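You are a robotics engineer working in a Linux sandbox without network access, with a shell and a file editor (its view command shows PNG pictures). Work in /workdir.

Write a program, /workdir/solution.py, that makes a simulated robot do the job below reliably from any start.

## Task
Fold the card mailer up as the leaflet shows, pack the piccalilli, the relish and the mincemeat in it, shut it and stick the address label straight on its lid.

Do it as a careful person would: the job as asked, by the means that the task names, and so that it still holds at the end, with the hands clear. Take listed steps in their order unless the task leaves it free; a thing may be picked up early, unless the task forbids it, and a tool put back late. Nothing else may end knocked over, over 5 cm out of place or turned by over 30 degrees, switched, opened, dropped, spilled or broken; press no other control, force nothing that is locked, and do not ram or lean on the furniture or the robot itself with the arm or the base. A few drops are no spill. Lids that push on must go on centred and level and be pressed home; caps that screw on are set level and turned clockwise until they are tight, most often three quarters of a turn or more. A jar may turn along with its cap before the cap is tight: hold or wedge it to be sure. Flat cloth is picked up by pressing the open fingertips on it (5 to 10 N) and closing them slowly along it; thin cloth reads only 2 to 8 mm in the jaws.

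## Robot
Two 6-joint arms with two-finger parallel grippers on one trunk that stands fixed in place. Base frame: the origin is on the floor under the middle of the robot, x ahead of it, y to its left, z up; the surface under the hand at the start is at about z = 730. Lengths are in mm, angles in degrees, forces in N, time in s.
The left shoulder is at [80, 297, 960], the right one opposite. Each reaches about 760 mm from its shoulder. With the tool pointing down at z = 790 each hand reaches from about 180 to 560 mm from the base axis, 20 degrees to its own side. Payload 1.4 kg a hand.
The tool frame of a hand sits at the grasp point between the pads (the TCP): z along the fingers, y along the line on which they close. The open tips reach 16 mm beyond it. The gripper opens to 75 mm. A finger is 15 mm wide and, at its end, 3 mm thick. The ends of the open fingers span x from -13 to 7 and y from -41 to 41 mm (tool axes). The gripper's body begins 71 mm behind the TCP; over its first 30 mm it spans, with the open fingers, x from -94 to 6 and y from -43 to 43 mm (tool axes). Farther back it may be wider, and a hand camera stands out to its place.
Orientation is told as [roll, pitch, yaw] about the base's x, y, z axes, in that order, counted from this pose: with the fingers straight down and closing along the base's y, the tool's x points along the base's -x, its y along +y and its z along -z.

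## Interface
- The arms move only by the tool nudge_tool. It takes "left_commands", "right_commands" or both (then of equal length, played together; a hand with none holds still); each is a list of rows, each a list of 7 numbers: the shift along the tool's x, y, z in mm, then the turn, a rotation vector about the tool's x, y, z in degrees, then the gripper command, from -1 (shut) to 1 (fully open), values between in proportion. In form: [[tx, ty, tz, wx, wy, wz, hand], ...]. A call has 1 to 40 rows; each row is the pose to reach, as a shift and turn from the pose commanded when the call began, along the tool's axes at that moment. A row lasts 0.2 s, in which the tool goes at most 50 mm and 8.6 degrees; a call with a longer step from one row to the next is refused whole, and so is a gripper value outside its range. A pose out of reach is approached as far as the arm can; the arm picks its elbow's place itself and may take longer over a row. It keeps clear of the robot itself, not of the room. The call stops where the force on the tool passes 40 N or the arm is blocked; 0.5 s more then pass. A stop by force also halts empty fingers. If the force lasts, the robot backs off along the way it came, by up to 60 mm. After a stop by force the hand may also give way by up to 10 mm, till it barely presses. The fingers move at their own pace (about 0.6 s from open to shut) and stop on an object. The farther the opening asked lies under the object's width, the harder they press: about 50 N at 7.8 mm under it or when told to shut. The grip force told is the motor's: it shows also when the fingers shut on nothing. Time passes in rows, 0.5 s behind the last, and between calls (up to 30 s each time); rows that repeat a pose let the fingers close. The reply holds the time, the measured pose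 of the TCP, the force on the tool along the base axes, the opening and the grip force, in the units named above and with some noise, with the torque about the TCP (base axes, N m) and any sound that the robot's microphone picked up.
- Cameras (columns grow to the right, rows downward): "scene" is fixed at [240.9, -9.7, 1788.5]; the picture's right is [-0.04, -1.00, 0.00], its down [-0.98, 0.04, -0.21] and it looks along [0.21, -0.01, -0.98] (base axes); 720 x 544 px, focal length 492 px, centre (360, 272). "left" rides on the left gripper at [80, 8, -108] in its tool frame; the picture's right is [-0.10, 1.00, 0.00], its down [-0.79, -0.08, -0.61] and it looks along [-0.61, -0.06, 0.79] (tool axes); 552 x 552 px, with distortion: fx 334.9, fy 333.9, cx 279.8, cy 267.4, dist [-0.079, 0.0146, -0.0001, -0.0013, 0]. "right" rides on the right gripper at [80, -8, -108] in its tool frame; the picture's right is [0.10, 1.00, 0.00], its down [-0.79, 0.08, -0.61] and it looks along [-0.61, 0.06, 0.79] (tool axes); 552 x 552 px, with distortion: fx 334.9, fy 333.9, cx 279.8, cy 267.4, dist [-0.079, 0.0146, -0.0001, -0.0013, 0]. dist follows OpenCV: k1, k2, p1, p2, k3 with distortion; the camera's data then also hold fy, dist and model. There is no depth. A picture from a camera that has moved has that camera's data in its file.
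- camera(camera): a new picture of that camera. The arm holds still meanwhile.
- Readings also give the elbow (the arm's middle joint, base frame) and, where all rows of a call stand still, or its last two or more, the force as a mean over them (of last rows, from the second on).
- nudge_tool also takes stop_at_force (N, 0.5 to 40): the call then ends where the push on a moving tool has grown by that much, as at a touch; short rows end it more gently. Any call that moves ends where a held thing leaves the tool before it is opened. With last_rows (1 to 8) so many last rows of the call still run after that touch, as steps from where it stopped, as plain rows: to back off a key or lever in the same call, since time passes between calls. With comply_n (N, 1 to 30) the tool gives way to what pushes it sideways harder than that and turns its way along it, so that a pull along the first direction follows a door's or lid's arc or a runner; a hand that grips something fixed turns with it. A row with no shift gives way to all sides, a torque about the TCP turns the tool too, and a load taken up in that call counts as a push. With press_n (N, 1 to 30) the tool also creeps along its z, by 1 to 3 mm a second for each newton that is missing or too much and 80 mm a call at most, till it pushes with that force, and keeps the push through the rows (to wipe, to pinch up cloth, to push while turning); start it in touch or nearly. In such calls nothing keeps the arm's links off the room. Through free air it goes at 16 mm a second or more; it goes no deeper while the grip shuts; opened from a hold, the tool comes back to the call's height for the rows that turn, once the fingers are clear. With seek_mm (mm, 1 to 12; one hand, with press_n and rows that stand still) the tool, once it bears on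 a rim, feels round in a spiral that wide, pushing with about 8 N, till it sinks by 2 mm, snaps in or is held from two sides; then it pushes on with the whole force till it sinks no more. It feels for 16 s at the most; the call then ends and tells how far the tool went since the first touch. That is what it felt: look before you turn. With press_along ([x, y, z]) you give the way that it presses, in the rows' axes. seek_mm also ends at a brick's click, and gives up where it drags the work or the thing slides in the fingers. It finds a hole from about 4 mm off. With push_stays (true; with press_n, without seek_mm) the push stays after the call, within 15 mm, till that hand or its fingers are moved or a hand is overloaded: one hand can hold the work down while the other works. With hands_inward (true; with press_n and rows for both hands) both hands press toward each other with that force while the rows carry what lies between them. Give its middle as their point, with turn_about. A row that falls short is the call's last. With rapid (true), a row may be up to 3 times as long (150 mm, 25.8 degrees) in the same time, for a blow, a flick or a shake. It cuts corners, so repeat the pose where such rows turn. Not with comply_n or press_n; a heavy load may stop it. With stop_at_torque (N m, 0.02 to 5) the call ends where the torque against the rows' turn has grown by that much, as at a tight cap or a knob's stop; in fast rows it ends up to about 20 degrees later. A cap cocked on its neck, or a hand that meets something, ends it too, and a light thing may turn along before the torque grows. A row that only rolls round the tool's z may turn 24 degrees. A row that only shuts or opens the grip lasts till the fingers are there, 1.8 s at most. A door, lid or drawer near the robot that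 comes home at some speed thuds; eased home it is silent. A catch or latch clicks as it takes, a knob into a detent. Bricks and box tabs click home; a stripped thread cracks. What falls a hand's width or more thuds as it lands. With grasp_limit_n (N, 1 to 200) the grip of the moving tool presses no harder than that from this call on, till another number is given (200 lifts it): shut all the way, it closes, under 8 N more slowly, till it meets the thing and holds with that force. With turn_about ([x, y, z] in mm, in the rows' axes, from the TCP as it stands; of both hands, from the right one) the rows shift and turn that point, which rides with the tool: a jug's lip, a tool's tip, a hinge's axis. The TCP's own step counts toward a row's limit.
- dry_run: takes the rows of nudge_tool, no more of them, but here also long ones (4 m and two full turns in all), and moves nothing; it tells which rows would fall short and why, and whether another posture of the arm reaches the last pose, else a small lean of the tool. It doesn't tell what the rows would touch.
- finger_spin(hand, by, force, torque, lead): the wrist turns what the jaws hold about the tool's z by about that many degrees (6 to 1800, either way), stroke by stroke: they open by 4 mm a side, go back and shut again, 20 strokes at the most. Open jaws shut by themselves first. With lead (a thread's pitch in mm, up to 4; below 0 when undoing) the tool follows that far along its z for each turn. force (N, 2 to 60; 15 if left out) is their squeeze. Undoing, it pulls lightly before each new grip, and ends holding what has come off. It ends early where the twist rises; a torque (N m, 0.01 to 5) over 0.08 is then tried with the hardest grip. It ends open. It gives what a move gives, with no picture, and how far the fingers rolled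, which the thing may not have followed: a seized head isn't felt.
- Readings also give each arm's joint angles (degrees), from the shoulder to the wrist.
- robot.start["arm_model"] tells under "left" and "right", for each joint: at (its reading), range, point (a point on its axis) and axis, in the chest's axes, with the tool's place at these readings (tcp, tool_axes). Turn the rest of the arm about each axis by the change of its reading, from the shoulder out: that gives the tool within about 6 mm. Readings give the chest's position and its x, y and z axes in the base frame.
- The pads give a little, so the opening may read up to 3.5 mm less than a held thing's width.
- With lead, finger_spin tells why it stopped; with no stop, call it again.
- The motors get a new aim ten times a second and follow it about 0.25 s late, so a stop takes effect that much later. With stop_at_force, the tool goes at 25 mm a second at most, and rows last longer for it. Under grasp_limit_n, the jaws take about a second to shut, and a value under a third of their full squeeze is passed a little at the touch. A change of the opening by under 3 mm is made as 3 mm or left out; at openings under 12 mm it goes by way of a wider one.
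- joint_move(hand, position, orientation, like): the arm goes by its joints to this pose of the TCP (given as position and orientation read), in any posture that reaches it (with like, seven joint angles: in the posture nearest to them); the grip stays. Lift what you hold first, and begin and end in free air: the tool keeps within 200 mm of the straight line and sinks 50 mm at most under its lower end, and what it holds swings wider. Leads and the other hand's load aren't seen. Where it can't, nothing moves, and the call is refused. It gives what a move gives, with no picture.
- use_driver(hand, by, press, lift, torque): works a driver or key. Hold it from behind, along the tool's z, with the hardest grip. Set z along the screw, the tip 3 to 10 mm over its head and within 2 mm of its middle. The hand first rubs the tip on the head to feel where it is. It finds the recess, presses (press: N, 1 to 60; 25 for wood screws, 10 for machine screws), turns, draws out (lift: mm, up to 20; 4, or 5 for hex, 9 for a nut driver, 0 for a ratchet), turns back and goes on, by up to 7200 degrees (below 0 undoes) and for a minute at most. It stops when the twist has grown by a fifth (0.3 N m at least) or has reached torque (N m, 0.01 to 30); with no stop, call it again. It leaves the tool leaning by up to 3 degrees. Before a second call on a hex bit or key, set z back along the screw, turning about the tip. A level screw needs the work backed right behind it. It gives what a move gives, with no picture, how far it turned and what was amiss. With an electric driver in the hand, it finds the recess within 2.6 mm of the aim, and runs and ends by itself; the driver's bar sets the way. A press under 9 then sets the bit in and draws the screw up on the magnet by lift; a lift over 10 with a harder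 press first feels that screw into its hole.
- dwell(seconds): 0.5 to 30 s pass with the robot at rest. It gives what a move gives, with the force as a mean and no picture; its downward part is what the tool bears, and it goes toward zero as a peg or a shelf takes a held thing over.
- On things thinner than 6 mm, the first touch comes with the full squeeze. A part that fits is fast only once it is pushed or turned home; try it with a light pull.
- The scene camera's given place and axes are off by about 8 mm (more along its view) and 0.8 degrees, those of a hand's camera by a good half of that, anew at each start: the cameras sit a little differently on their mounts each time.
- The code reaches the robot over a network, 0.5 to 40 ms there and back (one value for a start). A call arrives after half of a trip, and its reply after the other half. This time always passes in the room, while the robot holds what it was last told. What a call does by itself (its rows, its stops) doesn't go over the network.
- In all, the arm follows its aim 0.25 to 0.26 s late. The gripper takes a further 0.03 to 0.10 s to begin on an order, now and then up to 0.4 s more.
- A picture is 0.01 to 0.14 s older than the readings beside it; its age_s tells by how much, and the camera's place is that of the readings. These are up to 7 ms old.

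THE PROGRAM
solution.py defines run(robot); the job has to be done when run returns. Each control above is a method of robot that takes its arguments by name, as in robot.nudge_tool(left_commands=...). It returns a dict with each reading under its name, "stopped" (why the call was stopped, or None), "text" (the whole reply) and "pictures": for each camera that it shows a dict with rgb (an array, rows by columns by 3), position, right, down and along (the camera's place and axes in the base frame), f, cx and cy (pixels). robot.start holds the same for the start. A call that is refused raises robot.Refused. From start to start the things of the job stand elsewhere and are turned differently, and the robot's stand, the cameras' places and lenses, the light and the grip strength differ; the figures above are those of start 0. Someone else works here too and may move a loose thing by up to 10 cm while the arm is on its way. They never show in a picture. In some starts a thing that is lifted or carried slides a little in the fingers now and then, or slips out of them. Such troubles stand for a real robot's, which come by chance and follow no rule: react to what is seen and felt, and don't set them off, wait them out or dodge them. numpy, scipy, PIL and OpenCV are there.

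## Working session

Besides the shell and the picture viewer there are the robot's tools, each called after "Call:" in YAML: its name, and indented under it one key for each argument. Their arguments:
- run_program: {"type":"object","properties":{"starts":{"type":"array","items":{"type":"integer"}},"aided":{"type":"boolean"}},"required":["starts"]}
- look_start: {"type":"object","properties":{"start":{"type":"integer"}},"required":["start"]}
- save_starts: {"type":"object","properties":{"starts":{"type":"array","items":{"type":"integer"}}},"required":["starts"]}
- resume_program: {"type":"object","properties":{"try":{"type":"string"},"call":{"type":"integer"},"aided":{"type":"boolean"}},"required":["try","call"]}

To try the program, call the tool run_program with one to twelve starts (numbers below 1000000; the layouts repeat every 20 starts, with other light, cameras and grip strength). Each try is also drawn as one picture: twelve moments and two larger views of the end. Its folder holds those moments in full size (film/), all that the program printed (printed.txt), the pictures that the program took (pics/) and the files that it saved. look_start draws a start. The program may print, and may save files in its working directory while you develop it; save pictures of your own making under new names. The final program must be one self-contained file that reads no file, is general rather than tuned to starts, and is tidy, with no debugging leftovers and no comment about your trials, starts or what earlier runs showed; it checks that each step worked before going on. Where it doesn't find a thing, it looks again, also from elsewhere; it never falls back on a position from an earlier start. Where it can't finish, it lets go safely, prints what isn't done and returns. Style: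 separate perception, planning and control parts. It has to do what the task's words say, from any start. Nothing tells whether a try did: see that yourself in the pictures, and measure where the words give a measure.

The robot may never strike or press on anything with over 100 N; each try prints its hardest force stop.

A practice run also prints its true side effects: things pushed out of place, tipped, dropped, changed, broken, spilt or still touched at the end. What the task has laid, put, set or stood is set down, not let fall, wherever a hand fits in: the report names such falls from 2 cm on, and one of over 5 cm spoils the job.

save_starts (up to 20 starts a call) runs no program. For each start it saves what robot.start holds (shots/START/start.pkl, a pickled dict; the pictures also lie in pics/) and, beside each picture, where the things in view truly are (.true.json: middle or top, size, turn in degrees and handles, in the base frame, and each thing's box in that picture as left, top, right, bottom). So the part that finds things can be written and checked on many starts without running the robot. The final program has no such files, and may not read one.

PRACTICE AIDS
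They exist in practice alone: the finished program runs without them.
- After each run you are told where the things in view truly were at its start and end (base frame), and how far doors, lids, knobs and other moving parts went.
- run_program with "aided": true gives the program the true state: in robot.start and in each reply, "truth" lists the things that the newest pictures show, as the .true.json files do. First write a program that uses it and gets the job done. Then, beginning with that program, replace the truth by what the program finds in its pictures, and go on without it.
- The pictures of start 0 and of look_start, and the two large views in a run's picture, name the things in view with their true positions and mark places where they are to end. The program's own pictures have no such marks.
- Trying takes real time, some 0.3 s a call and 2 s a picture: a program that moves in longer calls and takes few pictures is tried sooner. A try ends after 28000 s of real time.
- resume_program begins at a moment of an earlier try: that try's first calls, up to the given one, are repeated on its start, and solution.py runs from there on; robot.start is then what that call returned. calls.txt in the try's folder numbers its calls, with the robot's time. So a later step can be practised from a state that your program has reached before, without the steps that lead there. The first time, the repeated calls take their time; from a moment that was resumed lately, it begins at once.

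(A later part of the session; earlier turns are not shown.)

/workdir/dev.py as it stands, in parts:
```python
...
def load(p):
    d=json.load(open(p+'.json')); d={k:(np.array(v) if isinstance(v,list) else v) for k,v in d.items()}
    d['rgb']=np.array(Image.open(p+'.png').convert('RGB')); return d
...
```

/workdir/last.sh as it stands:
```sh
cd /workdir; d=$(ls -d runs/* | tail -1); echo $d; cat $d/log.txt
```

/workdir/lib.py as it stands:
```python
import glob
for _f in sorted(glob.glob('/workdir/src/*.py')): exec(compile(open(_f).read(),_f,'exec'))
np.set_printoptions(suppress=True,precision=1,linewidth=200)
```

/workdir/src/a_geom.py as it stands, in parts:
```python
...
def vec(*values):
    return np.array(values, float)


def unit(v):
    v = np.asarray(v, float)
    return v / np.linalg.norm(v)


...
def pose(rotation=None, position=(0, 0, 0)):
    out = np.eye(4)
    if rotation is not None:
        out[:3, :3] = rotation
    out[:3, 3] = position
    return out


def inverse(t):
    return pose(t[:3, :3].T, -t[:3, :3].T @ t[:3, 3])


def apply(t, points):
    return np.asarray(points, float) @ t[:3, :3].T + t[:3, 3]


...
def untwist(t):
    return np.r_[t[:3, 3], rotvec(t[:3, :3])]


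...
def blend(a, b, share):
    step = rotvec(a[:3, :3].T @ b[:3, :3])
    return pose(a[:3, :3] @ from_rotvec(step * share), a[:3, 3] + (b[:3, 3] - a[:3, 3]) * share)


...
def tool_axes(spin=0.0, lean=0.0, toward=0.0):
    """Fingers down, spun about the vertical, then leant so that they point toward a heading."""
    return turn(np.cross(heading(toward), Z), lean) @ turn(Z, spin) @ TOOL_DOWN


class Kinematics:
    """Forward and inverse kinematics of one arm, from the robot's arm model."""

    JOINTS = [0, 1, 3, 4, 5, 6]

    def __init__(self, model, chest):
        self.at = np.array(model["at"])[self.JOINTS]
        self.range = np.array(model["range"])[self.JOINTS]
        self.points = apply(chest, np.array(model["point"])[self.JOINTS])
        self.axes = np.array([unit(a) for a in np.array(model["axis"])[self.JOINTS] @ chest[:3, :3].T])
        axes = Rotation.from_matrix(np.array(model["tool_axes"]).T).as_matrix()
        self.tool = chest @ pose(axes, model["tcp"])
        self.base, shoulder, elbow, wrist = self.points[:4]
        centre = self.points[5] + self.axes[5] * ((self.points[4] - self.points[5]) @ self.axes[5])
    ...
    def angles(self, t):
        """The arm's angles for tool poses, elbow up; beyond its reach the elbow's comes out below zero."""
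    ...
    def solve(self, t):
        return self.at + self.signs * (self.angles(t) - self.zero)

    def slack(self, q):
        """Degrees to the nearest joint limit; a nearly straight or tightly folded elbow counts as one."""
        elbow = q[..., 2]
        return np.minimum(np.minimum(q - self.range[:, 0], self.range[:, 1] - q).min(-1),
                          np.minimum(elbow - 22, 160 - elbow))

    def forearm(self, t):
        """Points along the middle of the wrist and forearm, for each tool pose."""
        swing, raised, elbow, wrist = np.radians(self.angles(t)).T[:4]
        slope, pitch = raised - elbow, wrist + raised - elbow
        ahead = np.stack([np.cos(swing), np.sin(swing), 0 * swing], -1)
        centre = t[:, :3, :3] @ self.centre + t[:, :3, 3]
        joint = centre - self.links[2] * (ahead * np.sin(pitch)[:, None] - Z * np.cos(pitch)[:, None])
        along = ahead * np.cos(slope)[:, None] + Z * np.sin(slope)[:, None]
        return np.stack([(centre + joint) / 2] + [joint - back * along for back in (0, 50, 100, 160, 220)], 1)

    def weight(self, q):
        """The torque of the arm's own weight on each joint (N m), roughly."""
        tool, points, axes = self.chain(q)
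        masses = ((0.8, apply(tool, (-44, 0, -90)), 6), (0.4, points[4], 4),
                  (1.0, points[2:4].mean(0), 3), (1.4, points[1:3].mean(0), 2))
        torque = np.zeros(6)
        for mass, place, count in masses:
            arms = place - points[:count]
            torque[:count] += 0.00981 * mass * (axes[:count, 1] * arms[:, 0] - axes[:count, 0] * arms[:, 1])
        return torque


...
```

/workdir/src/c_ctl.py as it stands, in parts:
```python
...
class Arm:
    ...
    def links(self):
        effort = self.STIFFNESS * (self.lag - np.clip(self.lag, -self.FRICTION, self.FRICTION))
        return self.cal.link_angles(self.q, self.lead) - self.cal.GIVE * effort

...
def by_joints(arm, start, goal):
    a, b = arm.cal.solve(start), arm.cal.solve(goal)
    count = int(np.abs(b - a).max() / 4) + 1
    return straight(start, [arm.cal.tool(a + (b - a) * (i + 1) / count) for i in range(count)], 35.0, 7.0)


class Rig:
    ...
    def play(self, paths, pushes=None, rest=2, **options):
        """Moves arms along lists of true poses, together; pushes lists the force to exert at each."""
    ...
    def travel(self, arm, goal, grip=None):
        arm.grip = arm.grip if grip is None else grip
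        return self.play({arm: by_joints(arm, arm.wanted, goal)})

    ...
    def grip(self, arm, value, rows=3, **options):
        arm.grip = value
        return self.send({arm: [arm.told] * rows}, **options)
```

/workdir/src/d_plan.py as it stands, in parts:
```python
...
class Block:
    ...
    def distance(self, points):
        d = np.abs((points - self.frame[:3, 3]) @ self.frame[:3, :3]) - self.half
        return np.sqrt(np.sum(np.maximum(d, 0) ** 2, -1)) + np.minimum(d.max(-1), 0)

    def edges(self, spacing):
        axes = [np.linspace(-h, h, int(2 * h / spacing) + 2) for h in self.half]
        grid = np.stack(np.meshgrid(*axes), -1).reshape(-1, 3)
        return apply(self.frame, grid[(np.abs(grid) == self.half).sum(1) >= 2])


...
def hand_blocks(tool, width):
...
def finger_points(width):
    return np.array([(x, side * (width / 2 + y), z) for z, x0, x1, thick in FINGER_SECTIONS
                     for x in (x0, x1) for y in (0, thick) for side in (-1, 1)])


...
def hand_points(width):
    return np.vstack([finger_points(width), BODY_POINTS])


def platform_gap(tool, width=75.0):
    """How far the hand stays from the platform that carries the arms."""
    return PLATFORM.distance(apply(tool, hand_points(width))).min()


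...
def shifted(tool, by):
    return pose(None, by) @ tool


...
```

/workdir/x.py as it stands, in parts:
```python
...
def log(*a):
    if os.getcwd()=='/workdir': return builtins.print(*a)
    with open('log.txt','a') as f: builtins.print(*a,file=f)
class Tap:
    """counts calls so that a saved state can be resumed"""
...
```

Call:
run_program:
  starts: [2]
  aided: true

```text
start 2: the program ran to its end; ended at 10 s after 261 calls; force stops 0; side effects: none; picture: runs/029_start2/film.png
truly, at the start (base frame, mm): card mailer middle [347.0, -30.0, 740.0], turned -90.0 degrees; piccalilli middle [340.0, 287.0, 758.0], turned 177.0 degrees; card mailer inside top [351.0, -30.0, 742.0], turned -90.0 degrees; relish middle [282.0, 208.0, 758.0], turned -91.0 degrees; mincemeat middle [600.0, 274.0, 758.0], turned -96.0 degrees; address label middle [461.0, -365.0, 814.0], turned -90.0 degrees; card mailer left inner wall middle [348.0, 147.0, 740.0], turned to -0.0 degrees (shut 90.0, open 0.0); card mailer right outer wall middle [346.0, -147.0, 740.0], turned to 0.0 degrees (shut 90.0, open 0.0); card mailer right front ear middle [270.0, -139.0, 740.0], turned to -0.0 degrees (shut 90.0, open 0.0); card mailer front wall middle [269.0, -29.0, 740.0], turned to 0.0 degrees (shut 90.0, open 0.0); card mailer right wall top middle [346.0, -177.0, 740.0], turned to -0.0 degrees (shut 90.0, open 0.0); card mailer left wall top middle [348.0, 118.0, 740.0], turned to -0.0 degrees (shut 90.0, open 0.0); card mailer right inner wall middle [346.0, -206.0, 740.0], turned to -0.0 degrees (shut 90.0, open 0.0); card mailer right back ear middle [423.0, -140.0, 740.0], turned to 0.0 degrees (shut 90.0, open 0.0); card mailer left outer wall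 middle [347.0, 88.0, 740.0], turned to 0.0 degrees (shut 90.0, open 0.0); card mailer back wall middle [425.0, -30.0, 740.0], turned to -0.0 degrees (shut 90.0, open 0.0)
truly, at the end (base frame, mm): card mailer middle [347.0, -30.0, 740.0], turned -90.0 degrees; piccalilli middle [340.0, 287.0, 758.0], turned 177.0 degrees; card mailer inside top [351.0, -30.0, 742.0], turned -90.0 degrees; relish middle [282.0, 208.0, 758.0], turned -91.0 degrees; mincemeat middle [600.0, 274.0, 758.0], turned -96.0 degrees; address label middle [461.0, -365.0, 814.0], turned -90.0 degrees; card mailer right inner wall middle [346.0, -206.0, 740.0], turned to -0.0 degrees (shut 90.0, open 0.0); card mailer right wall top middle [346.0, -177.0, 740.0], turned to -0.0 degrees (shut 90.0, open 0.0); card mailer right outer wall middle [346.0, -147.0, 740.0], turned to 0.0 degrees (shut 90.0, open 0.0); card mailer left inner wall middle [348.0, 147.0, 740.0], turned to -0.0 degrees (shut 90.0, open 0.0); card mailer left wall top middle [348.0, 118.0, 740.0], turned to -0.0 degrees (shut 90.0, open 0.0); card mailer right front ear middle [270.0, -139.0, 740.0], turned to -0.0 degrees (shut 90.0, open 0.0); card mailer right back ear middle [423.0, -140.0, 740.0], turned to 0.0 degrees (shut 90.0, open 0.0); card mailer left outer wall middle [347.0, 88.0, 740.0], turned to 0.0 degrees (shut 90.0, open 0.0); card mailer left front ear middle [271.0, 81.0, 740.0], turned to -0.0 degrees (shut 90.0, open 0.0); card mailer left back ear middle [424.0, 80.0, 740.0], turned to 0.0 degrees (shut 90.0, open 0.0)
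truly, parts that move: card mailer left inner wall turns from 90 (shut) to 0 (open) degrees: -0 at the start, -0 to -0 on the way, -0 at the end; card mailer right outer wall turns from 90 (shut) to 0 (open) degrees: 0 at the start, 0 to 0 on the way, 0 at the end; card mailer right front ear turns from 90 (shut) to 0 (open) degrees: -0 at the start, -0 to -0 on the way, -0 at the end; card mailer front wall turns from 90 (shut) to 0 (open) degrees: 0 at the start, 0 to 0 on the way, 0 at the end; card mailer right wall top turns from 90 (shut) to 0 (open) degrees: -0 at the start, -0 to -0 on the way, -0 at the end; card mailer left wall top turns from 90 (shut) to 0 (open) degrees: -0 at the start, -0 to -0 on the way, -0 at the end; card mailer right inner wall turns from 90 (shut) to 0 (open) degrees: -0 at the start, -0 to -0 on the way, -0 at the end; card mailer right back ear turns from 90 (shut) to 0 (open) degrees: 0 at the start, 0 to 0 on the way, 0 at the end
```

```bash
sh /workdir/last.sh
```

```text
runs/029_start2
every row is in reach
every row is in reach
every row is in reach
260 31.093810319900513
```

```bash
cd /workdir && cat > t.py <<'E'
from x import *
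import re,collections
out,L,R=pickle.load(open('runs/029_start2/probe.pkl','rb'))
print(collections.Counter(re.sub(r'[\d.]+','#',o[2])[:150] for o in out).most_common(6))
print([o[2] for o in out if 'other arm' in o[2]][:2])
E
python t.py
```

```text
[('every row is in reach', 194), ('left hand would fall short: row # (row #: the arm would meet the other arm; short by # mm and # degrees; another posture of the arm reaches the last p', 39), ('right hand would fall short: row # (row #: the arm would meet the other arm; short by # mm and # degrees; another posture of the arm reaches the last ', 19), ('left hand would fall short: row # (row #: the arm would meet the other arm; short by # mm and # degrees; no clear posture reaches the last pose from h', 6), ('right hand would fall short: row # (row #: the arm would meet the other arm; short by # mm and # degrees; no clear posture reaches the last pose from ', 1), ('left hand would fall short: row #, # (row #: the arm would meet the other arm; short by # mm and # degrees; another posture of the arm reaches the las', 1)]
['left hand would fall short: row 1 (row 1: the arm would meet the other arm; short by 52.0 mm and 32.0 degrees; no clear posture reaches the last pose from here; it does with the tool turned by [14.0, -2.0, 4.0] degrees about the base axes)\nright hand would fall short: row 1 (row 1: the arm would meet the other arm; short by 26.0 mm and 26.0 degrees; another posture of the arm reaches the last pose)', 'right hand would fall short: row 5 (row 5: the arm would meet the other arm; short by 5.0 mm and 0.0 degrees; another posture of the arm reaches the last pose)']
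```

```bash
cd /workdir && cat > t.py <<'E'
from x import *
import re,collections
out,L,R=pickle.load(open('runs/029_start2/probe.pkl','rb'))
print(L.kin.centre,L.kin.links)
def chain(a,t):
    f=a.kin.forearm(t[None])[0]
    return np.vstack([apply(t,[(-44,0,-85),(-44,0,-120),(-44,0,-150),a.kin.centre]),f])
def feats(l,r):
    D=np.linalg.norm(chain(L,l)[:,None]-chain(R,r),axis=-1); i,j=np.unravel_index(D.argmin(),D.shape)
    pts=apply(l,hand_points(0)); g=min(b.distance(pts).min() for b in hand_blocks(r,0))
    pts=apply(r,hand_points(0)); g=min(g,min(b.distance(pts).min() for b in hand_blocks(l,0)))
    return round(D.min()),int(i),int(j),round(g)
hit=[];ok=[]
for l,r,t in out:
    m=re.findall(r'row (\d+): the arm would meet the other arm; short by ([\d.]+)',t)
    if m:
        k=int(m[0][0])-1
        if k>0: hit.append((feats(l[k],r[k]),k,len(t)))
    else: ok.append(min(feats(a,b) for a,b in zip(l[::2],r[::2])))
print(sorted(hit)); print(sorted(ok)[:25]); print(sorted(ok,key=lambda f:f[3])[:15])
E
python t.py
```

```text
[ -44.     0.  -166.3] [np.float64(264.0341265821523), np.float64(252.26608967516816), np.float64(74.04669519488411)]
[((50, 0, 0, -14), 22, 242), ((57, 5, 8, 0), 22, 161), ((63, 5, 7, -4), 23, 161), ((64, 0, 0, -18), 24, 160), ((67, 0, 0, -14), 24, 160), ((69, 0, 0, -14), 24, 160), ((84, 0, 0, -10), 22, 160), ((86, 0, 0, -6), 22, 160), ((88, 0, 1, -7), 13, 322), ((89, 0, 0, -16), 22, 161), ((89, 0, 0, -12), 19, 160), ((90, 0, 0, -12), 13, 160), ((92, 0, 0, -13), 11, 164), ((95, 0, 0, -13), 12, 161), ((95, 0, 0, -9), 15, 161), ((96, 0, 0, -9), 16, 161), ((98, 0, 0, -9), 22, 161), ((104, 0, 0, -11), 16, 160), ((104, 0, 0, 14), 14, 160), ((106, 0, 0, 3), 20, 160), ((107, 0, 1, -3), 17, 160), ((107, 0, 1, 6), 17, 160), ((107, 0, 1, 19), 14, 160),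 ((108, 0, 0, -2), 17, 161), ((108, 0, 1, 16), 13, 160), ((108, 4, 3, 37), 2, 239), ((109, 5, 5, 32), 6, 158), ((110, 0, 0, 1), 11, 239), ((111, 0, 0, -5), 16, 161), ((112, 0, 0, 19), 20, 161), ((112, 5, 4, -21), 16, 160), ((114, 0, 0, -17), 22, 160), ((117, 0, 0, -16), 20, 160), ((121, 0, 0, 9), 11, 160), ((121, 0, 1, -14), 19, 161), ((122, 0, 0, -5), 21, 160), ((122, 0, 0, 1), 15, 161), ((124, 0, 3, 22), 6, 159), ((125, 0, 0, 3), 17, 160), ((125, 3, 3, 32), 9, 160), ((126, 0, 0, 14), 11, 160), ((127, 0, 0, -27), 21, 160), ((129, 4, 5, 11), 4, 158), ((130, 3, 2, 11), 12, 160), ((131, 3, 4, 57), 4, 158), ((131, 4, 5, 10), 3, 158), ((132, 0, 0, -12), 18, 160), ((133, 0, 0, 22), 15, 160), ((133, 3, 4, 42), 12, 160), ((133, 5, 6, -8), 13, 160), ((135, 0, 1, 16), 16, 240), ((135, 5, 5, -21), 10, 161), ((138, 4, 5, 42), 14, 160), ((139, 0, 1, 18), 4, 159), ((140, 0, 0, 18), 6, 237), ((140, 3, 1, 33), 3, 158), ((140, 5, 5, 52), 9, 241), ((150, 0, 0, -9), 23, 161), ((152, 0, 0, 16), 15, 160), ((153, 0, 1, 0), 14, 161), ((163, 0, 0, 19), 17, 160), ((176, 3, 4, 5), 4, 159), ((201, 0, 0, 35), 9, 160)]
[(4, 3, 2, -15), (5, 3, 2, -15), (5, 5, 5, -14), (7, 4, 5, -28), (9, 1, 0, -21), (9, 6, 5, -23), (10, 1, 2, -14), (10, 5, 8, -16), (11, 0, 1, -20), (11, 2, 1, -13), (11, 3, 5, -28), (12, 0, 0, -21), (13, 0, 0, -17), (13, 4, 4, -17), (13, 6, 5, -17), (14, 5, 6, -22), (14, 5, 7, -13), (14, 6, 5, -22), (15, 6, 5, -27), (16, 0, 0, -18), (17, 0, 1, -19), (17, 0, 2, -22), (18, 0, 0, -21), (18, 6, 5, -19), (19, 0, 0, -15)]
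[(41, 1, 0, -29), (113, 0, 0, -28), (50, 1, 0, -28), (7, 4, 5, -28), (11, 3, 5, -28), (50, 0, 2, -28), (15, 6, 5, -27), (27, 5, 7, -27), (50, 0, 0, -27), (33, 0, 0, -27), (28, 0, 0, -27), (34, 1, 0, -26), (35, 0, 0, -26), (39, 2, 3, -26), (29, 0, 0, -26)]
```

```bash
cd /workdir && cat > solution.py <<'E'
import sys; sys.path.insert(0,'/workdir')
from x import *
def run(robot):
    job=Job(Tap(robot)); rig=job.rig; L,R=job.left,job.right
    rig.play({a:by_joints(a,a.wanted,pose(tool_axes(0),(340,a.side*400,900))) for a in (job.left,job.right)})
    rng=np.random.default_rng(1); out=[]; t0=time.time()
    def pick(a,c):
        while 1:
            t=pose(tool_axes(rng.uniform(-180,180),rng.uniform(0,40),rng.uniform(0,360)),c+vec(rng.uniform(-50,50),rng.uniform(-5,25),rng.uniform(0,50)))
            if a.kin.slack(a.kin.solve(t))>8 and platform_gap(t)>20: return t
    for k in range(10):
        c=vec(rng.uniform(300,400),rng.uniform(-60,30),rng.uniform(800,830))
        rig.travel(L,pick(L,c),grip=-1); n=0
        while n<45:
            g=pick(R,c); P=[shifted(g,-Y*d) for d in np.linspace(234,0,40)]
            if R.kin.slack(R.kin.solve(np.array(P+[blend(R.told,P[0],s) for s in (.25,.5,.75)]))).min()<3: continue
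            n+=1
            try: r=robot.dry_run(right_commands=[[*map(float,untwist(inverse(R.told)@t)),-1.0] for t in P])
            except robot.Refused as e: log('refused',e); continue
            out.append((L.read,np.array(P),r['text']))
        if k==0: rig.grip(R,-1)
    pickle.dump((out,job.left,job.right),open('probe.pkl','wb')); log(len(out),time.time()-t0)
E
```

```text
(no output)
```

Call:
run_program:
  starts: [2]
  aided: true

```text
start 2: the program ran to its end; ended at 78 s after 462 calls; force stops 0; side effects: none; picture: runs/030_start2/film.png
truly, at the start (base frame, mm): card mailer middle [347.0, -30.0, 740.0], turned -90.0 degrees; piccalilli middle [340.0, 287.0, 758.0], turned 177.0 degrees; card mailer inside top [351.0, -30.0, 742.0], turned -90.0 degrees; relish middle [282.0, 208.0, 758.0], turned -91.0 degrees; mincemeat middle [600.0, 274.0, 758.0], turned -96.0 degrees; address label middle [461.0, -365.0, 814.0], turned -90.0 degrees; card mailer left inner wall middle [348.0, 147.0, 740.0], turned to -0.0 degrees (shut 90.0, open 0.0); card mailer right outer wall middle [346.0, -147.0, 740.0], turned to 0.0 degrees (shut 90.0, open 0.0); card mailer right front ear middle [270.0, -139.0, 740.0], turned to -0.0 degrees (shut 90.0, open 0.0); card mailer front wall middle [269.0, -29.0, 740.0], turned to 0.0 degrees (shut 90.0, open 0.0); card mailer right wall top middle [346.0, -177.0, 740.0], turned to -0.0 degrees (shut 90.0, open 0.0); card mailer left wall top middle [348.0, 118.0, 740.0], turned to -0.0 degrees (shut 90.0, open 0.0); card mailer right inner wall middle [346.0, -206.0, 740.0], turned to -0.0 degrees (shut 90.0, open 0.0); card mailer right back ear middle [423.0, -140.0, 740.0],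 turned to 0.0 degrees (shut 90.0, open 0.0); card mailer left outer wall middle [347.0, 88.0, 740.0], turned to 0.0 degrees (shut 90.0, open 0.0); card mailer back wall middle [425.0, -30.0, 740.0], turned to -0.0 degrees (shut 90.0, open 0.0)
truly, at the end (base frame, mm): card mailer middle [347.0, -30.0, 740.0], turned -90.0 degrees; piccalilli middle [340.0, 287.0, 758.0], turned 177.0 degrees; card mailer inside top [351.0, -30.0, 742.0], turned -90.0 degrees; relish middle [282.0, 208.0, 758.0], turned -91.0 degrees; mincemeat middle [600.0, 274.0, 758.0], turned -96.0 degrees; address label middle [461.0, -365.0, 814.0], turned -90.0 degrees; card mailer left back ear middle [424.0, 80.0, 740.0], turned to 0.0 degrees (shut 90.0, open 0.0); card mailer back wall middle [425.0, -30.0, 740.0], turned to -0.0 degrees (shut 90.0, open 0.0); card mailer left outer wall middle [347.0, 88.0, 740.0], turned to 0.0 degrees (shut 90.0, open 0.0); parcel project board middle [414.0, -30.0, 734.0], turned -90.0 degrees; card mailer left wall top middle [348.0, 118.0, 740.0], turned to -0.0 degrees (shut 90.0, open 0.0); card mailer left front ear middle [271.0, 81.0, 740.0], turned to -0.0 degrees (shut 90.0, open 0.0); card mailer front wall middle [269.0, -29.0, 740.0], turned to 0.0 degrees (shut 90.0, open 0.0); card mailer left inner wall middle [348.0, 147.0, 740.0], turned to -0.0 degrees (shut 90.0, open 0.0); card mailer left lid wing middle [502.0, 68.0, 740.0], turned to 0.0 degrees (shut 90.0, open 0.0); card mailer lid middle [501.0, -30.0, 740.0], turned to -0.0 degrees (shut 90.0, open 0.0)
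truly, parts that move: card mailer left inner wall turns from 90 (shut) to 0 (open) degrees: -0 at the start, -0 to -0 on the way, -0 at the end; card mailer right outer wall turns from 90 (shut) to 0 (open) degrees: 0 at the start, 0 to 0 on the way, 0 at the end; card mailer right front ear turns from 90 (shut) to 0 (open) degrees: -0 at the start, -0 to -0 on the way, -0 at the end; card mailer front wall turns from 90 (shut) to 0 (open) degrees: 0 at the start, 0 to 0 on the way, 0 at the end; card mailer right wall top turns from 90 (shut) to 0 (open) degrees: -0 at the start, -0 to -0 on the way, -0 at the end; card mailer left wall top turns from 90 (shut) to 0 (open) degrees: -0 at the start, -0 to -0 on the way, -0 at the end; card mailer right inner wall turns from 90 (shut) to 0 (open) degrees: -0 at the start, -0 to -0 on the way, -0 at the end; card mailer right back ear turns from 90 (shut) to 0 (open) degrees: 0 at the start, 0 to 0 on the way, 0 at the end
```

```bash
cd /workdir && sh last.sh; cat > t.py <<'E'
from x import *
import re,collections
out,L,R=pickle.load(open('runs/030_start2/probe.pkl','rb'))
def chain(a,t):
    f=a.kin.forearm(t[None])[0]
    return np.vstack([apply(t,[(-44,0,-85),(-44,0,-125),a.kin.centre]),f])
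def feats(l,r):
    A,B=chain(L,l),chain(R,r)
    D=np.linalg.norm(A[1:,None]-B[1:],axis=-1); i,j=np.unravel_index(D.argmin(),D.shape)
    pl,pr=apply(l,hand_points(0)),apply(r,hand_points(0))
    g=min(min(b.distance(pl).min() for b in hand_blocks(r,0)),min(b.distance(pr).min() for b in hand_blocks(l,0)))
    c=min(np.linalg.norm(A[1:,None]-pr,axis=-1).min(),np.linalg.norm(B[1:,None]-pl,axis=-1).min())
    return round(D.min()),int(i),int(j),round(g),round(c)
hit=[];ok=[]
for l,r,t in out[45:]:
    m=re.findall(r'row (\d+): the arm would meet the other arm; short by ([\d.]+)',t)
    if m:
        k=int(m[0][0])-1
        if k>0: hit.append(feats(l,r[k]))
    elif 'every' in t: ok.append(min(feats(l,b) for b in r[::3]))
H=np.array(hit); print(len(H),len(ok))
for c in (0,3,4): print(np.percentile(H[:,c],[0,10,25,50,75,90,97,100]))
print(sorted(hit,key=lambda f:-min(f[0]-110,f[3]-15,f[4]-65))[:25]); print(sorted(ok)[:8])
E
python t.py
```

```text
runs/030_start2
450 126.12244725227356
335 63
[ 82.  103.  114.  124.  132.  147.6 173.  235. ]
[-27.  -15.  -12.   -4.    9.   23.6  37.   49. ]
[ 5. 20. 33. 50. 66. 77. 84. 94.]
[(235, 0, 0, 49, 93), (164, 0, 1, 40, 88), (147, 0, 2, 39, 87), (138, 1, 1, 37, 86), (131, 0, 1, 48, 84), (132, 0, 1, 37, 84), (130, 1, 1, 34, 89), (128, 0, 1, 40, 89), (132, 0, 1, 32, 82), (134, 0, 1, 35, 82), (148, 0, 0, 44, 81), (131, 0, 1, 36, 81), (128, 1, 1, 44, 81), (145, 0, 0, 37, 80), (140, 0, 1, 30, 85), (220, 0, 1, 39, 80), (138, 1, 2, 30, 94), (138, 0, 1, 36, 79), (129, 0, 1, 40, 79), (135, 1, 1, 32, 78), (124, 3, 3, 30, 77), (125, 3, 3, 30, 77), (123, 1, 1, 27, 77), (138, 2, 4, 24, 74), (119, 1, 1, 39, 77)]
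[(73, 5, 3, 10, 72), (79, 4, 3, -13, 22), (93, 4, 3, -5, 61), (96, 0, 0, -14, 22), (100, 4, 3, -11, 59), (104, 0, 0, -12, 54), (106, 0, 0, -13, 33), (106, 0, 1, -15, 38)]
```

```bash
cd /workdir && cat > t.py <<'E'
from x import *
import re
out,L,R=pickle.load(open('runs/030_start2/probe.pkl','rb'))
A=[];B=[];kind=[]
for l,r,t in out[45:]:
    m=re.findall(r'row (\d+): the arm would meet the other arm; short by ([\d.]+)',t)
    if m:
        k=int(m[0][0])-1
        if k>0 and float(m[0][1])<=7: A.append(l);B.append(shifted(r[k],-Y*float(m[0][1])));kind.append(1)
    elif 'every' in t:
        for b in r[[-1,-6,-12]]: A.append(l);B.append(b);kind.append(0)
A,B,kind=map(np.array,(A,B,kind)); FA,FB=L.kin.forearm(A),R.kin.forearm(B)
def balls(T,F,x):
    S=x[:-3].reshape(-1,3); P=np.c_[S[:,0],0*S[:,0],S[:,1]]
    pts=np.einsum('nij,kj->nki',T[:,:3,:3],P)+T[:,None,:3,3]
    return np.concatenate([pts,F],1),np.r_[S[:,2],x[-3],x[-2],[x[-1]]*4]
def gap(x):
    (a,ra),(b,rb)=balls(A,FA,x),balls(B,FB,x)
    return (np.linalg.norm(a[:,:,None]-b[:,None],axis=-1)-ra[:,None]-rb).min((1,2))
x0=np.array([-44,-166,55,-44,-125,55,-44,-85,55,-20,-40,25,0,0,10,30,-112,25,75,-110,30,55,55,45.])
def res(x):
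    g=gap(x); return np.r_[np.where(kind==1,g,np.minimum(g,0)),(x-x0)*.05]
best=min((least_squares(res,x0+np.random.default_rng(i).normal(0,8,len(x0)),loss='soft_l1',f_scale=2) for i in range(12)),key=lambda f:f.cost)
print(best.x[:-3].reshape(-1,3),best.x[-3:]); g=gap(best.x); print(kind.sum(),np.percentile(g[kind==1],[0,3,10,50,90,97,99,100]),np.sort(g[kind==0])[:5])
E
python t.py
```

```text
[[ -48.8 -170.5   41.4]
 [ -45.6 -166.2   67.4]
 [ -41.3 -141.    57.3]
 [ -14.6  -39.    15.1]
 [   5.9   10.1    4.2]
 [  23.2 -122.8   18.8]
 [ 130.3 -115.8  -36.9]] [68.  44.8 36.7]
248 [-18.7 -13.4  -9.6   0.9  12.3  28.2  30.3  46.2] [-21.2 -21.1 -16.1 -14.8 -14.6]
```

```bash
cd /workdir && cat >> t.py <<'E'
E
cat > t2.py <<'E'
exec(open('t.py').read().split('def balls')[0])
HP=np.vstack([finger_points(0)]+[b.edges(8) for b in hand_blocks(np.eye(4),0)[:4]])
for l,r,k,fa,fb in zip(A,B,kind,FA,FB):
    if not k: continue
    a=np.vstack([apply(l,[(-44,0,-125),(-44,0,-166)]),fa]);b=np.vstack([apply(r,[(-44,0,-125),(-44,0,-166)]),fb])
    D=np.linalg.norm(a[:,None]-b,axis=-1).min()
    d=np.linalg.norm(apply(l,HP)[:,None]-apply(r,HP),axis=-1); i,j=np.unravel_index(d.argmin(),d.shape)
    if D>140 and d.min()>20: print(round(D),round(d.min()),HP[i],apply(inverse(l)@r,HP[j]),'|',HP[j],apply(inverse(r)@l,HP[i]))
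E
python t2.py
```

```text
142 21 [-94. -43. -71.] [-97.3 -49.  -51.3] | [  -9.4   43.  -101. ] [  -6.2   55.4 -117.4]
143 39 [-94. -43. -71.] [-114.4  -57.4  -40.5] | [  -1.7   43.  -101. ] [   0.7   69.7 -130. ]
143 28 [-94.  -43.  -78.5] [-108.8  -66.1  -79.6] | [ -94.     3.9 -101. ] [-121.5    2.8 -100.9]
140 37 [-94.  -43.  -93.5] [-114.5  -73.8  -96.8] | [ -55.5   43.  -101. ] [-56.6  80.1 -99.9]
142 27 [  6. -43. -71.] [ 11.5 -65.5 -57.7] | [ -78.6   43.  -101. ] [ -77.    68.6 -108.2]
148 33 [-94. -43. -71.] [-108.6  -49.5  -42.5] | [ -94.   -11.7 -101. ] [-115.3  -10.9 -125.8]
150 38 [-63.2  43.  -71. ] [-61.2  66.8 -42. ] | [ -94.  -43. -101.] [-117.   -54.4 -128.4]
153 48 [-70.9  43.  -71. ] [-67.2  89.2 -58.7] | [ -63.2   43.  -101. ] [ -60.4   88.9 -114.8]
149 41 [-70.9  43.  -71. ] [-72.9  83.4 -67.2] | [ -63.2   43.  -101. ] [ -64.5   83.6 -101.7]
145 34 [-32.5 -43.  -71. ] [-29.2 -72.5 -54.3] | [   6.   43. -101.] [   2.7   76.  -108.9]
146 30 [-94. -43. -71.] [-97.2 -70.7 -60.7] | [ -74.    30.  -148.5] [ -93.1   52.6 -146.2]
223 43 [ 94. -22. -96.] [136.6 -27.6 -91.7] | [ -74.   -30.  -140.6] [-116.1  -39.2 -139.2]
168 49 [-94. -43. -71.] [-111.9  -87.7  -62.6] | [ -74.   -30.  -164.3] [-102.1  -69.9 -160.4]
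142 27 [  79.  -22. -126.] [  75.8  -42.8 -142.6] | [ -14.    30.  -156.4] [   8.4   44.3 -153.3]
142 25 [  64.   -22.  -118.5] [  60.7  -46.7 -117.2] | [-94.  -35.2 -71. ] [-118.9  -33.9  -69.6]
145 43 [   6.  -43. -101.] [  42.6  -65.  -103.2] | [ -94.   43. -101.] [-132.1   55.8 -115.5]
142 35 [  6.  -43.  -78.5] [ 16.8 -76.1 -78.9] | [ -94.   43. -101.] [-121.8   63.4 -106.1]
```

```bash
cd /workdir && cat > t2.py <<'E'
exec(open('t.py').read().split('def balls')[0])
def frames(a,T):
    out=[]
    for t in T:
        tool,p,ax=a.kin.chain(a.kin.solve(t)); c=apply(t,a.kin.centre); j=p[3]+ax[3]*((c-p[3])@ax[3]); e=p[2]+ax[2]*((c-p[2])@ax[2])
        u=unit(j-c); v=unit(e-j)
        out.append([t,pose(np.array([np.cross(ax[3],u),ax[3],u]).T,c),pose(np.array([np.cross(ax[3],v),ax[3],v]).T,j)])
    return np.array(out)
GA,GB=frames(L,A),frames(R,B)
link=np.array([0,0,0,0,0,0,0,1,1,1,2,2,2])
x0=np.array([-44,0,-166,50,-44,0,-125,55,-44,0,-85,55,-20,0,-40,20,0,0,0,10,30,0,-112,25,75,0,-110,30, 20,0,0,50,-20,0,0,50,0,0,40,50, 0,0,0,45,0,0,70,40,0,0,150,40.])
def gap(x):
    S=x.reshape(-1,4); P=np.c_[S[:,:3],np.ones(len(S))]
    a=np.einsum('nkij,kj->nki',GA[:,link],P)[...,:3]; b=np.einsum('nkij,kj->nki',GB[:,link],P)[...,:3]
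    return (np.linalg.norm(a[:,:,None]-b[:,None],axis=-1)-S[:,3,None]-S[:,3]).reshape(len(A),-1)
def res(x,soft):
    d=gap(x); m=d.min(1); g=m-soft*np.log(np.exp(-(d-m[:,None])/soft).sum(1)); return np.r_[np.where(kind==1,g,np.minimum(g,0)),(x-x0)*.08]
fits=[]
for i in range(5):
    x=x0+np.random.default_rng(i).normal(0,5*(i>0),len(x0))
    for soft in (8,2,.3): f=least_squares(res,x,loss='soft_l1',f_scale=4,args=(soft,),max_nfev=40); x=f.x
    fits.append(f)
best=min(fits,key=lambda f:f.cost)
print(np.c_[link,best.x.reshape(-1,4)].round()); g=gap(best.x).min(1); print(kind.sum(),np.percentile(g[kind==1],[0,3,10,50,90,97,99,100]),np.sort(g[kind==0])[:5])
E
timeout 500 python t2.py
```

```text
[[   0.  -49.    6. -155.   26.]
 [   0.  -60.  -15. -132.   14.]
 [   0.  -94.  -19.  -84.   12.]
 [   0.  -64.   11.  -51.   14.]
 [   0.    7.  -15.  -27.    6.]
 [   0.  -14.    9. -112.   18.]
 [   0.  100.    4. -125.    8.]
 [   1.   71.   -2.    1.   32.]
 [   1.  -15.    2.   37.   32.]
 [   1.   14.    8.   17.   28.]
 [   2.    2.   -1.  -14.   48.]
 [   2.   13.   15.   65.   40.]
 [   2.    1.    1.  151.   39.]]
248 [-10.   -6.2  -4.2  -0.    4.7   9.2  11.   13.8] [-7.1 -5.  -4.3 -1.3 -0.9]
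```

```bash
cd /workdir && python - <<'E'
import re
s=open('src/a_geom.py').read()
a=s.index('    def forearm(self, t):'); b=s.index('    def weight(self, q):')
s=s[:a]+'''    def forearm(self, t):
        """The middles of balls (see RADII) that stand for the wrist, its motor and the forearm, for each tool pose."""
        swing, raised, elbow, wrist = np.radians(self.angles(t)).T[:4, :, None]
        slope, pitch = raised - elbow, wrist + raised - elbow
        ahead = np.cos(swing) * X + np.sin(swing) * Y
        centre = t[:, :3, :3] @ self.centre + t[:, :3, 3]
        up, out = Z * np.cos(pitch) - ahead * np.sin(pitch), Z * np.sin(pitch) + ahead * np.cos(pitch)
        joint, along = centre + self.links[2] * up, ahead * np.cos(slope) + Z * np.sin(slope)
        return np.stack([centre, centre + 36 * out, centre + 70 * out, centre + 37 * up - 10 * out]
                        + [joint - back * along for back in (-8, 50, 100, 160, 220)], 1)

'''+s[b:]
s=s.replace("    JOINTS = [0, 1, 3, 4, 5, 6]\n","    JOINTS = [0, 1, 3, 4, 5, 6]\n    RADII = vec(32, 32, 32, 32, 46, 40, 40, 40, 40)\n")
open('src/a_geom.py','w').write(s)
E
cat > t2.py <<'E'
exec(open('t.py').read().split('def balls')[0])
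r=Kinematics.RADII; HP=hand_points(0); G=[]
for l,rr,k,fa,fb in zip(A,B,kind,FA,FB):
    pl,pr=apply(l,HP),apply(rr,HP)
    g1=min(min(b.distance(pl).min() for b in hand_blocks(rr,0)),min(b.distance(pr).min() for b in hand_blocks(l,0)))
    g2=(np.linalg.norm(fa[:,None]-fb,axis=-1)-r[:,None]-r).min()
    g3=min((np.linalg.norm(pl[:,None]-fb,axis=-1)-r).min(),(np.linalg.norm(pr[:,None]-fa,axis=-1)-r).min())
    G.append((g1,g2,g3))
G=np.array(G); g=G.min(1)
print(np.percentile(g[kind==1],[0,3,10,50,90,97,99,100]),np.sort(g[kind==0])[:5])
for c in range(3): m=(kind==1)&(G.argmin(1)==c); print(c,m.sum(),np.percentile(g[m],[10,50,90,100]))
E
python t2.py
```

```text
[-25.3 -19.6 -14.7  -5.8   4.8   8.1  10.8  12.9] [-17.5 -16.8 -15.  -14.9 -14.7]
0 127 [-18.  -10.6  -0.4   9.1]
1 73 [-5.6  1.1  7.7 12.4]
2 48 [-12.8  -6.    3.4  12.9]
```

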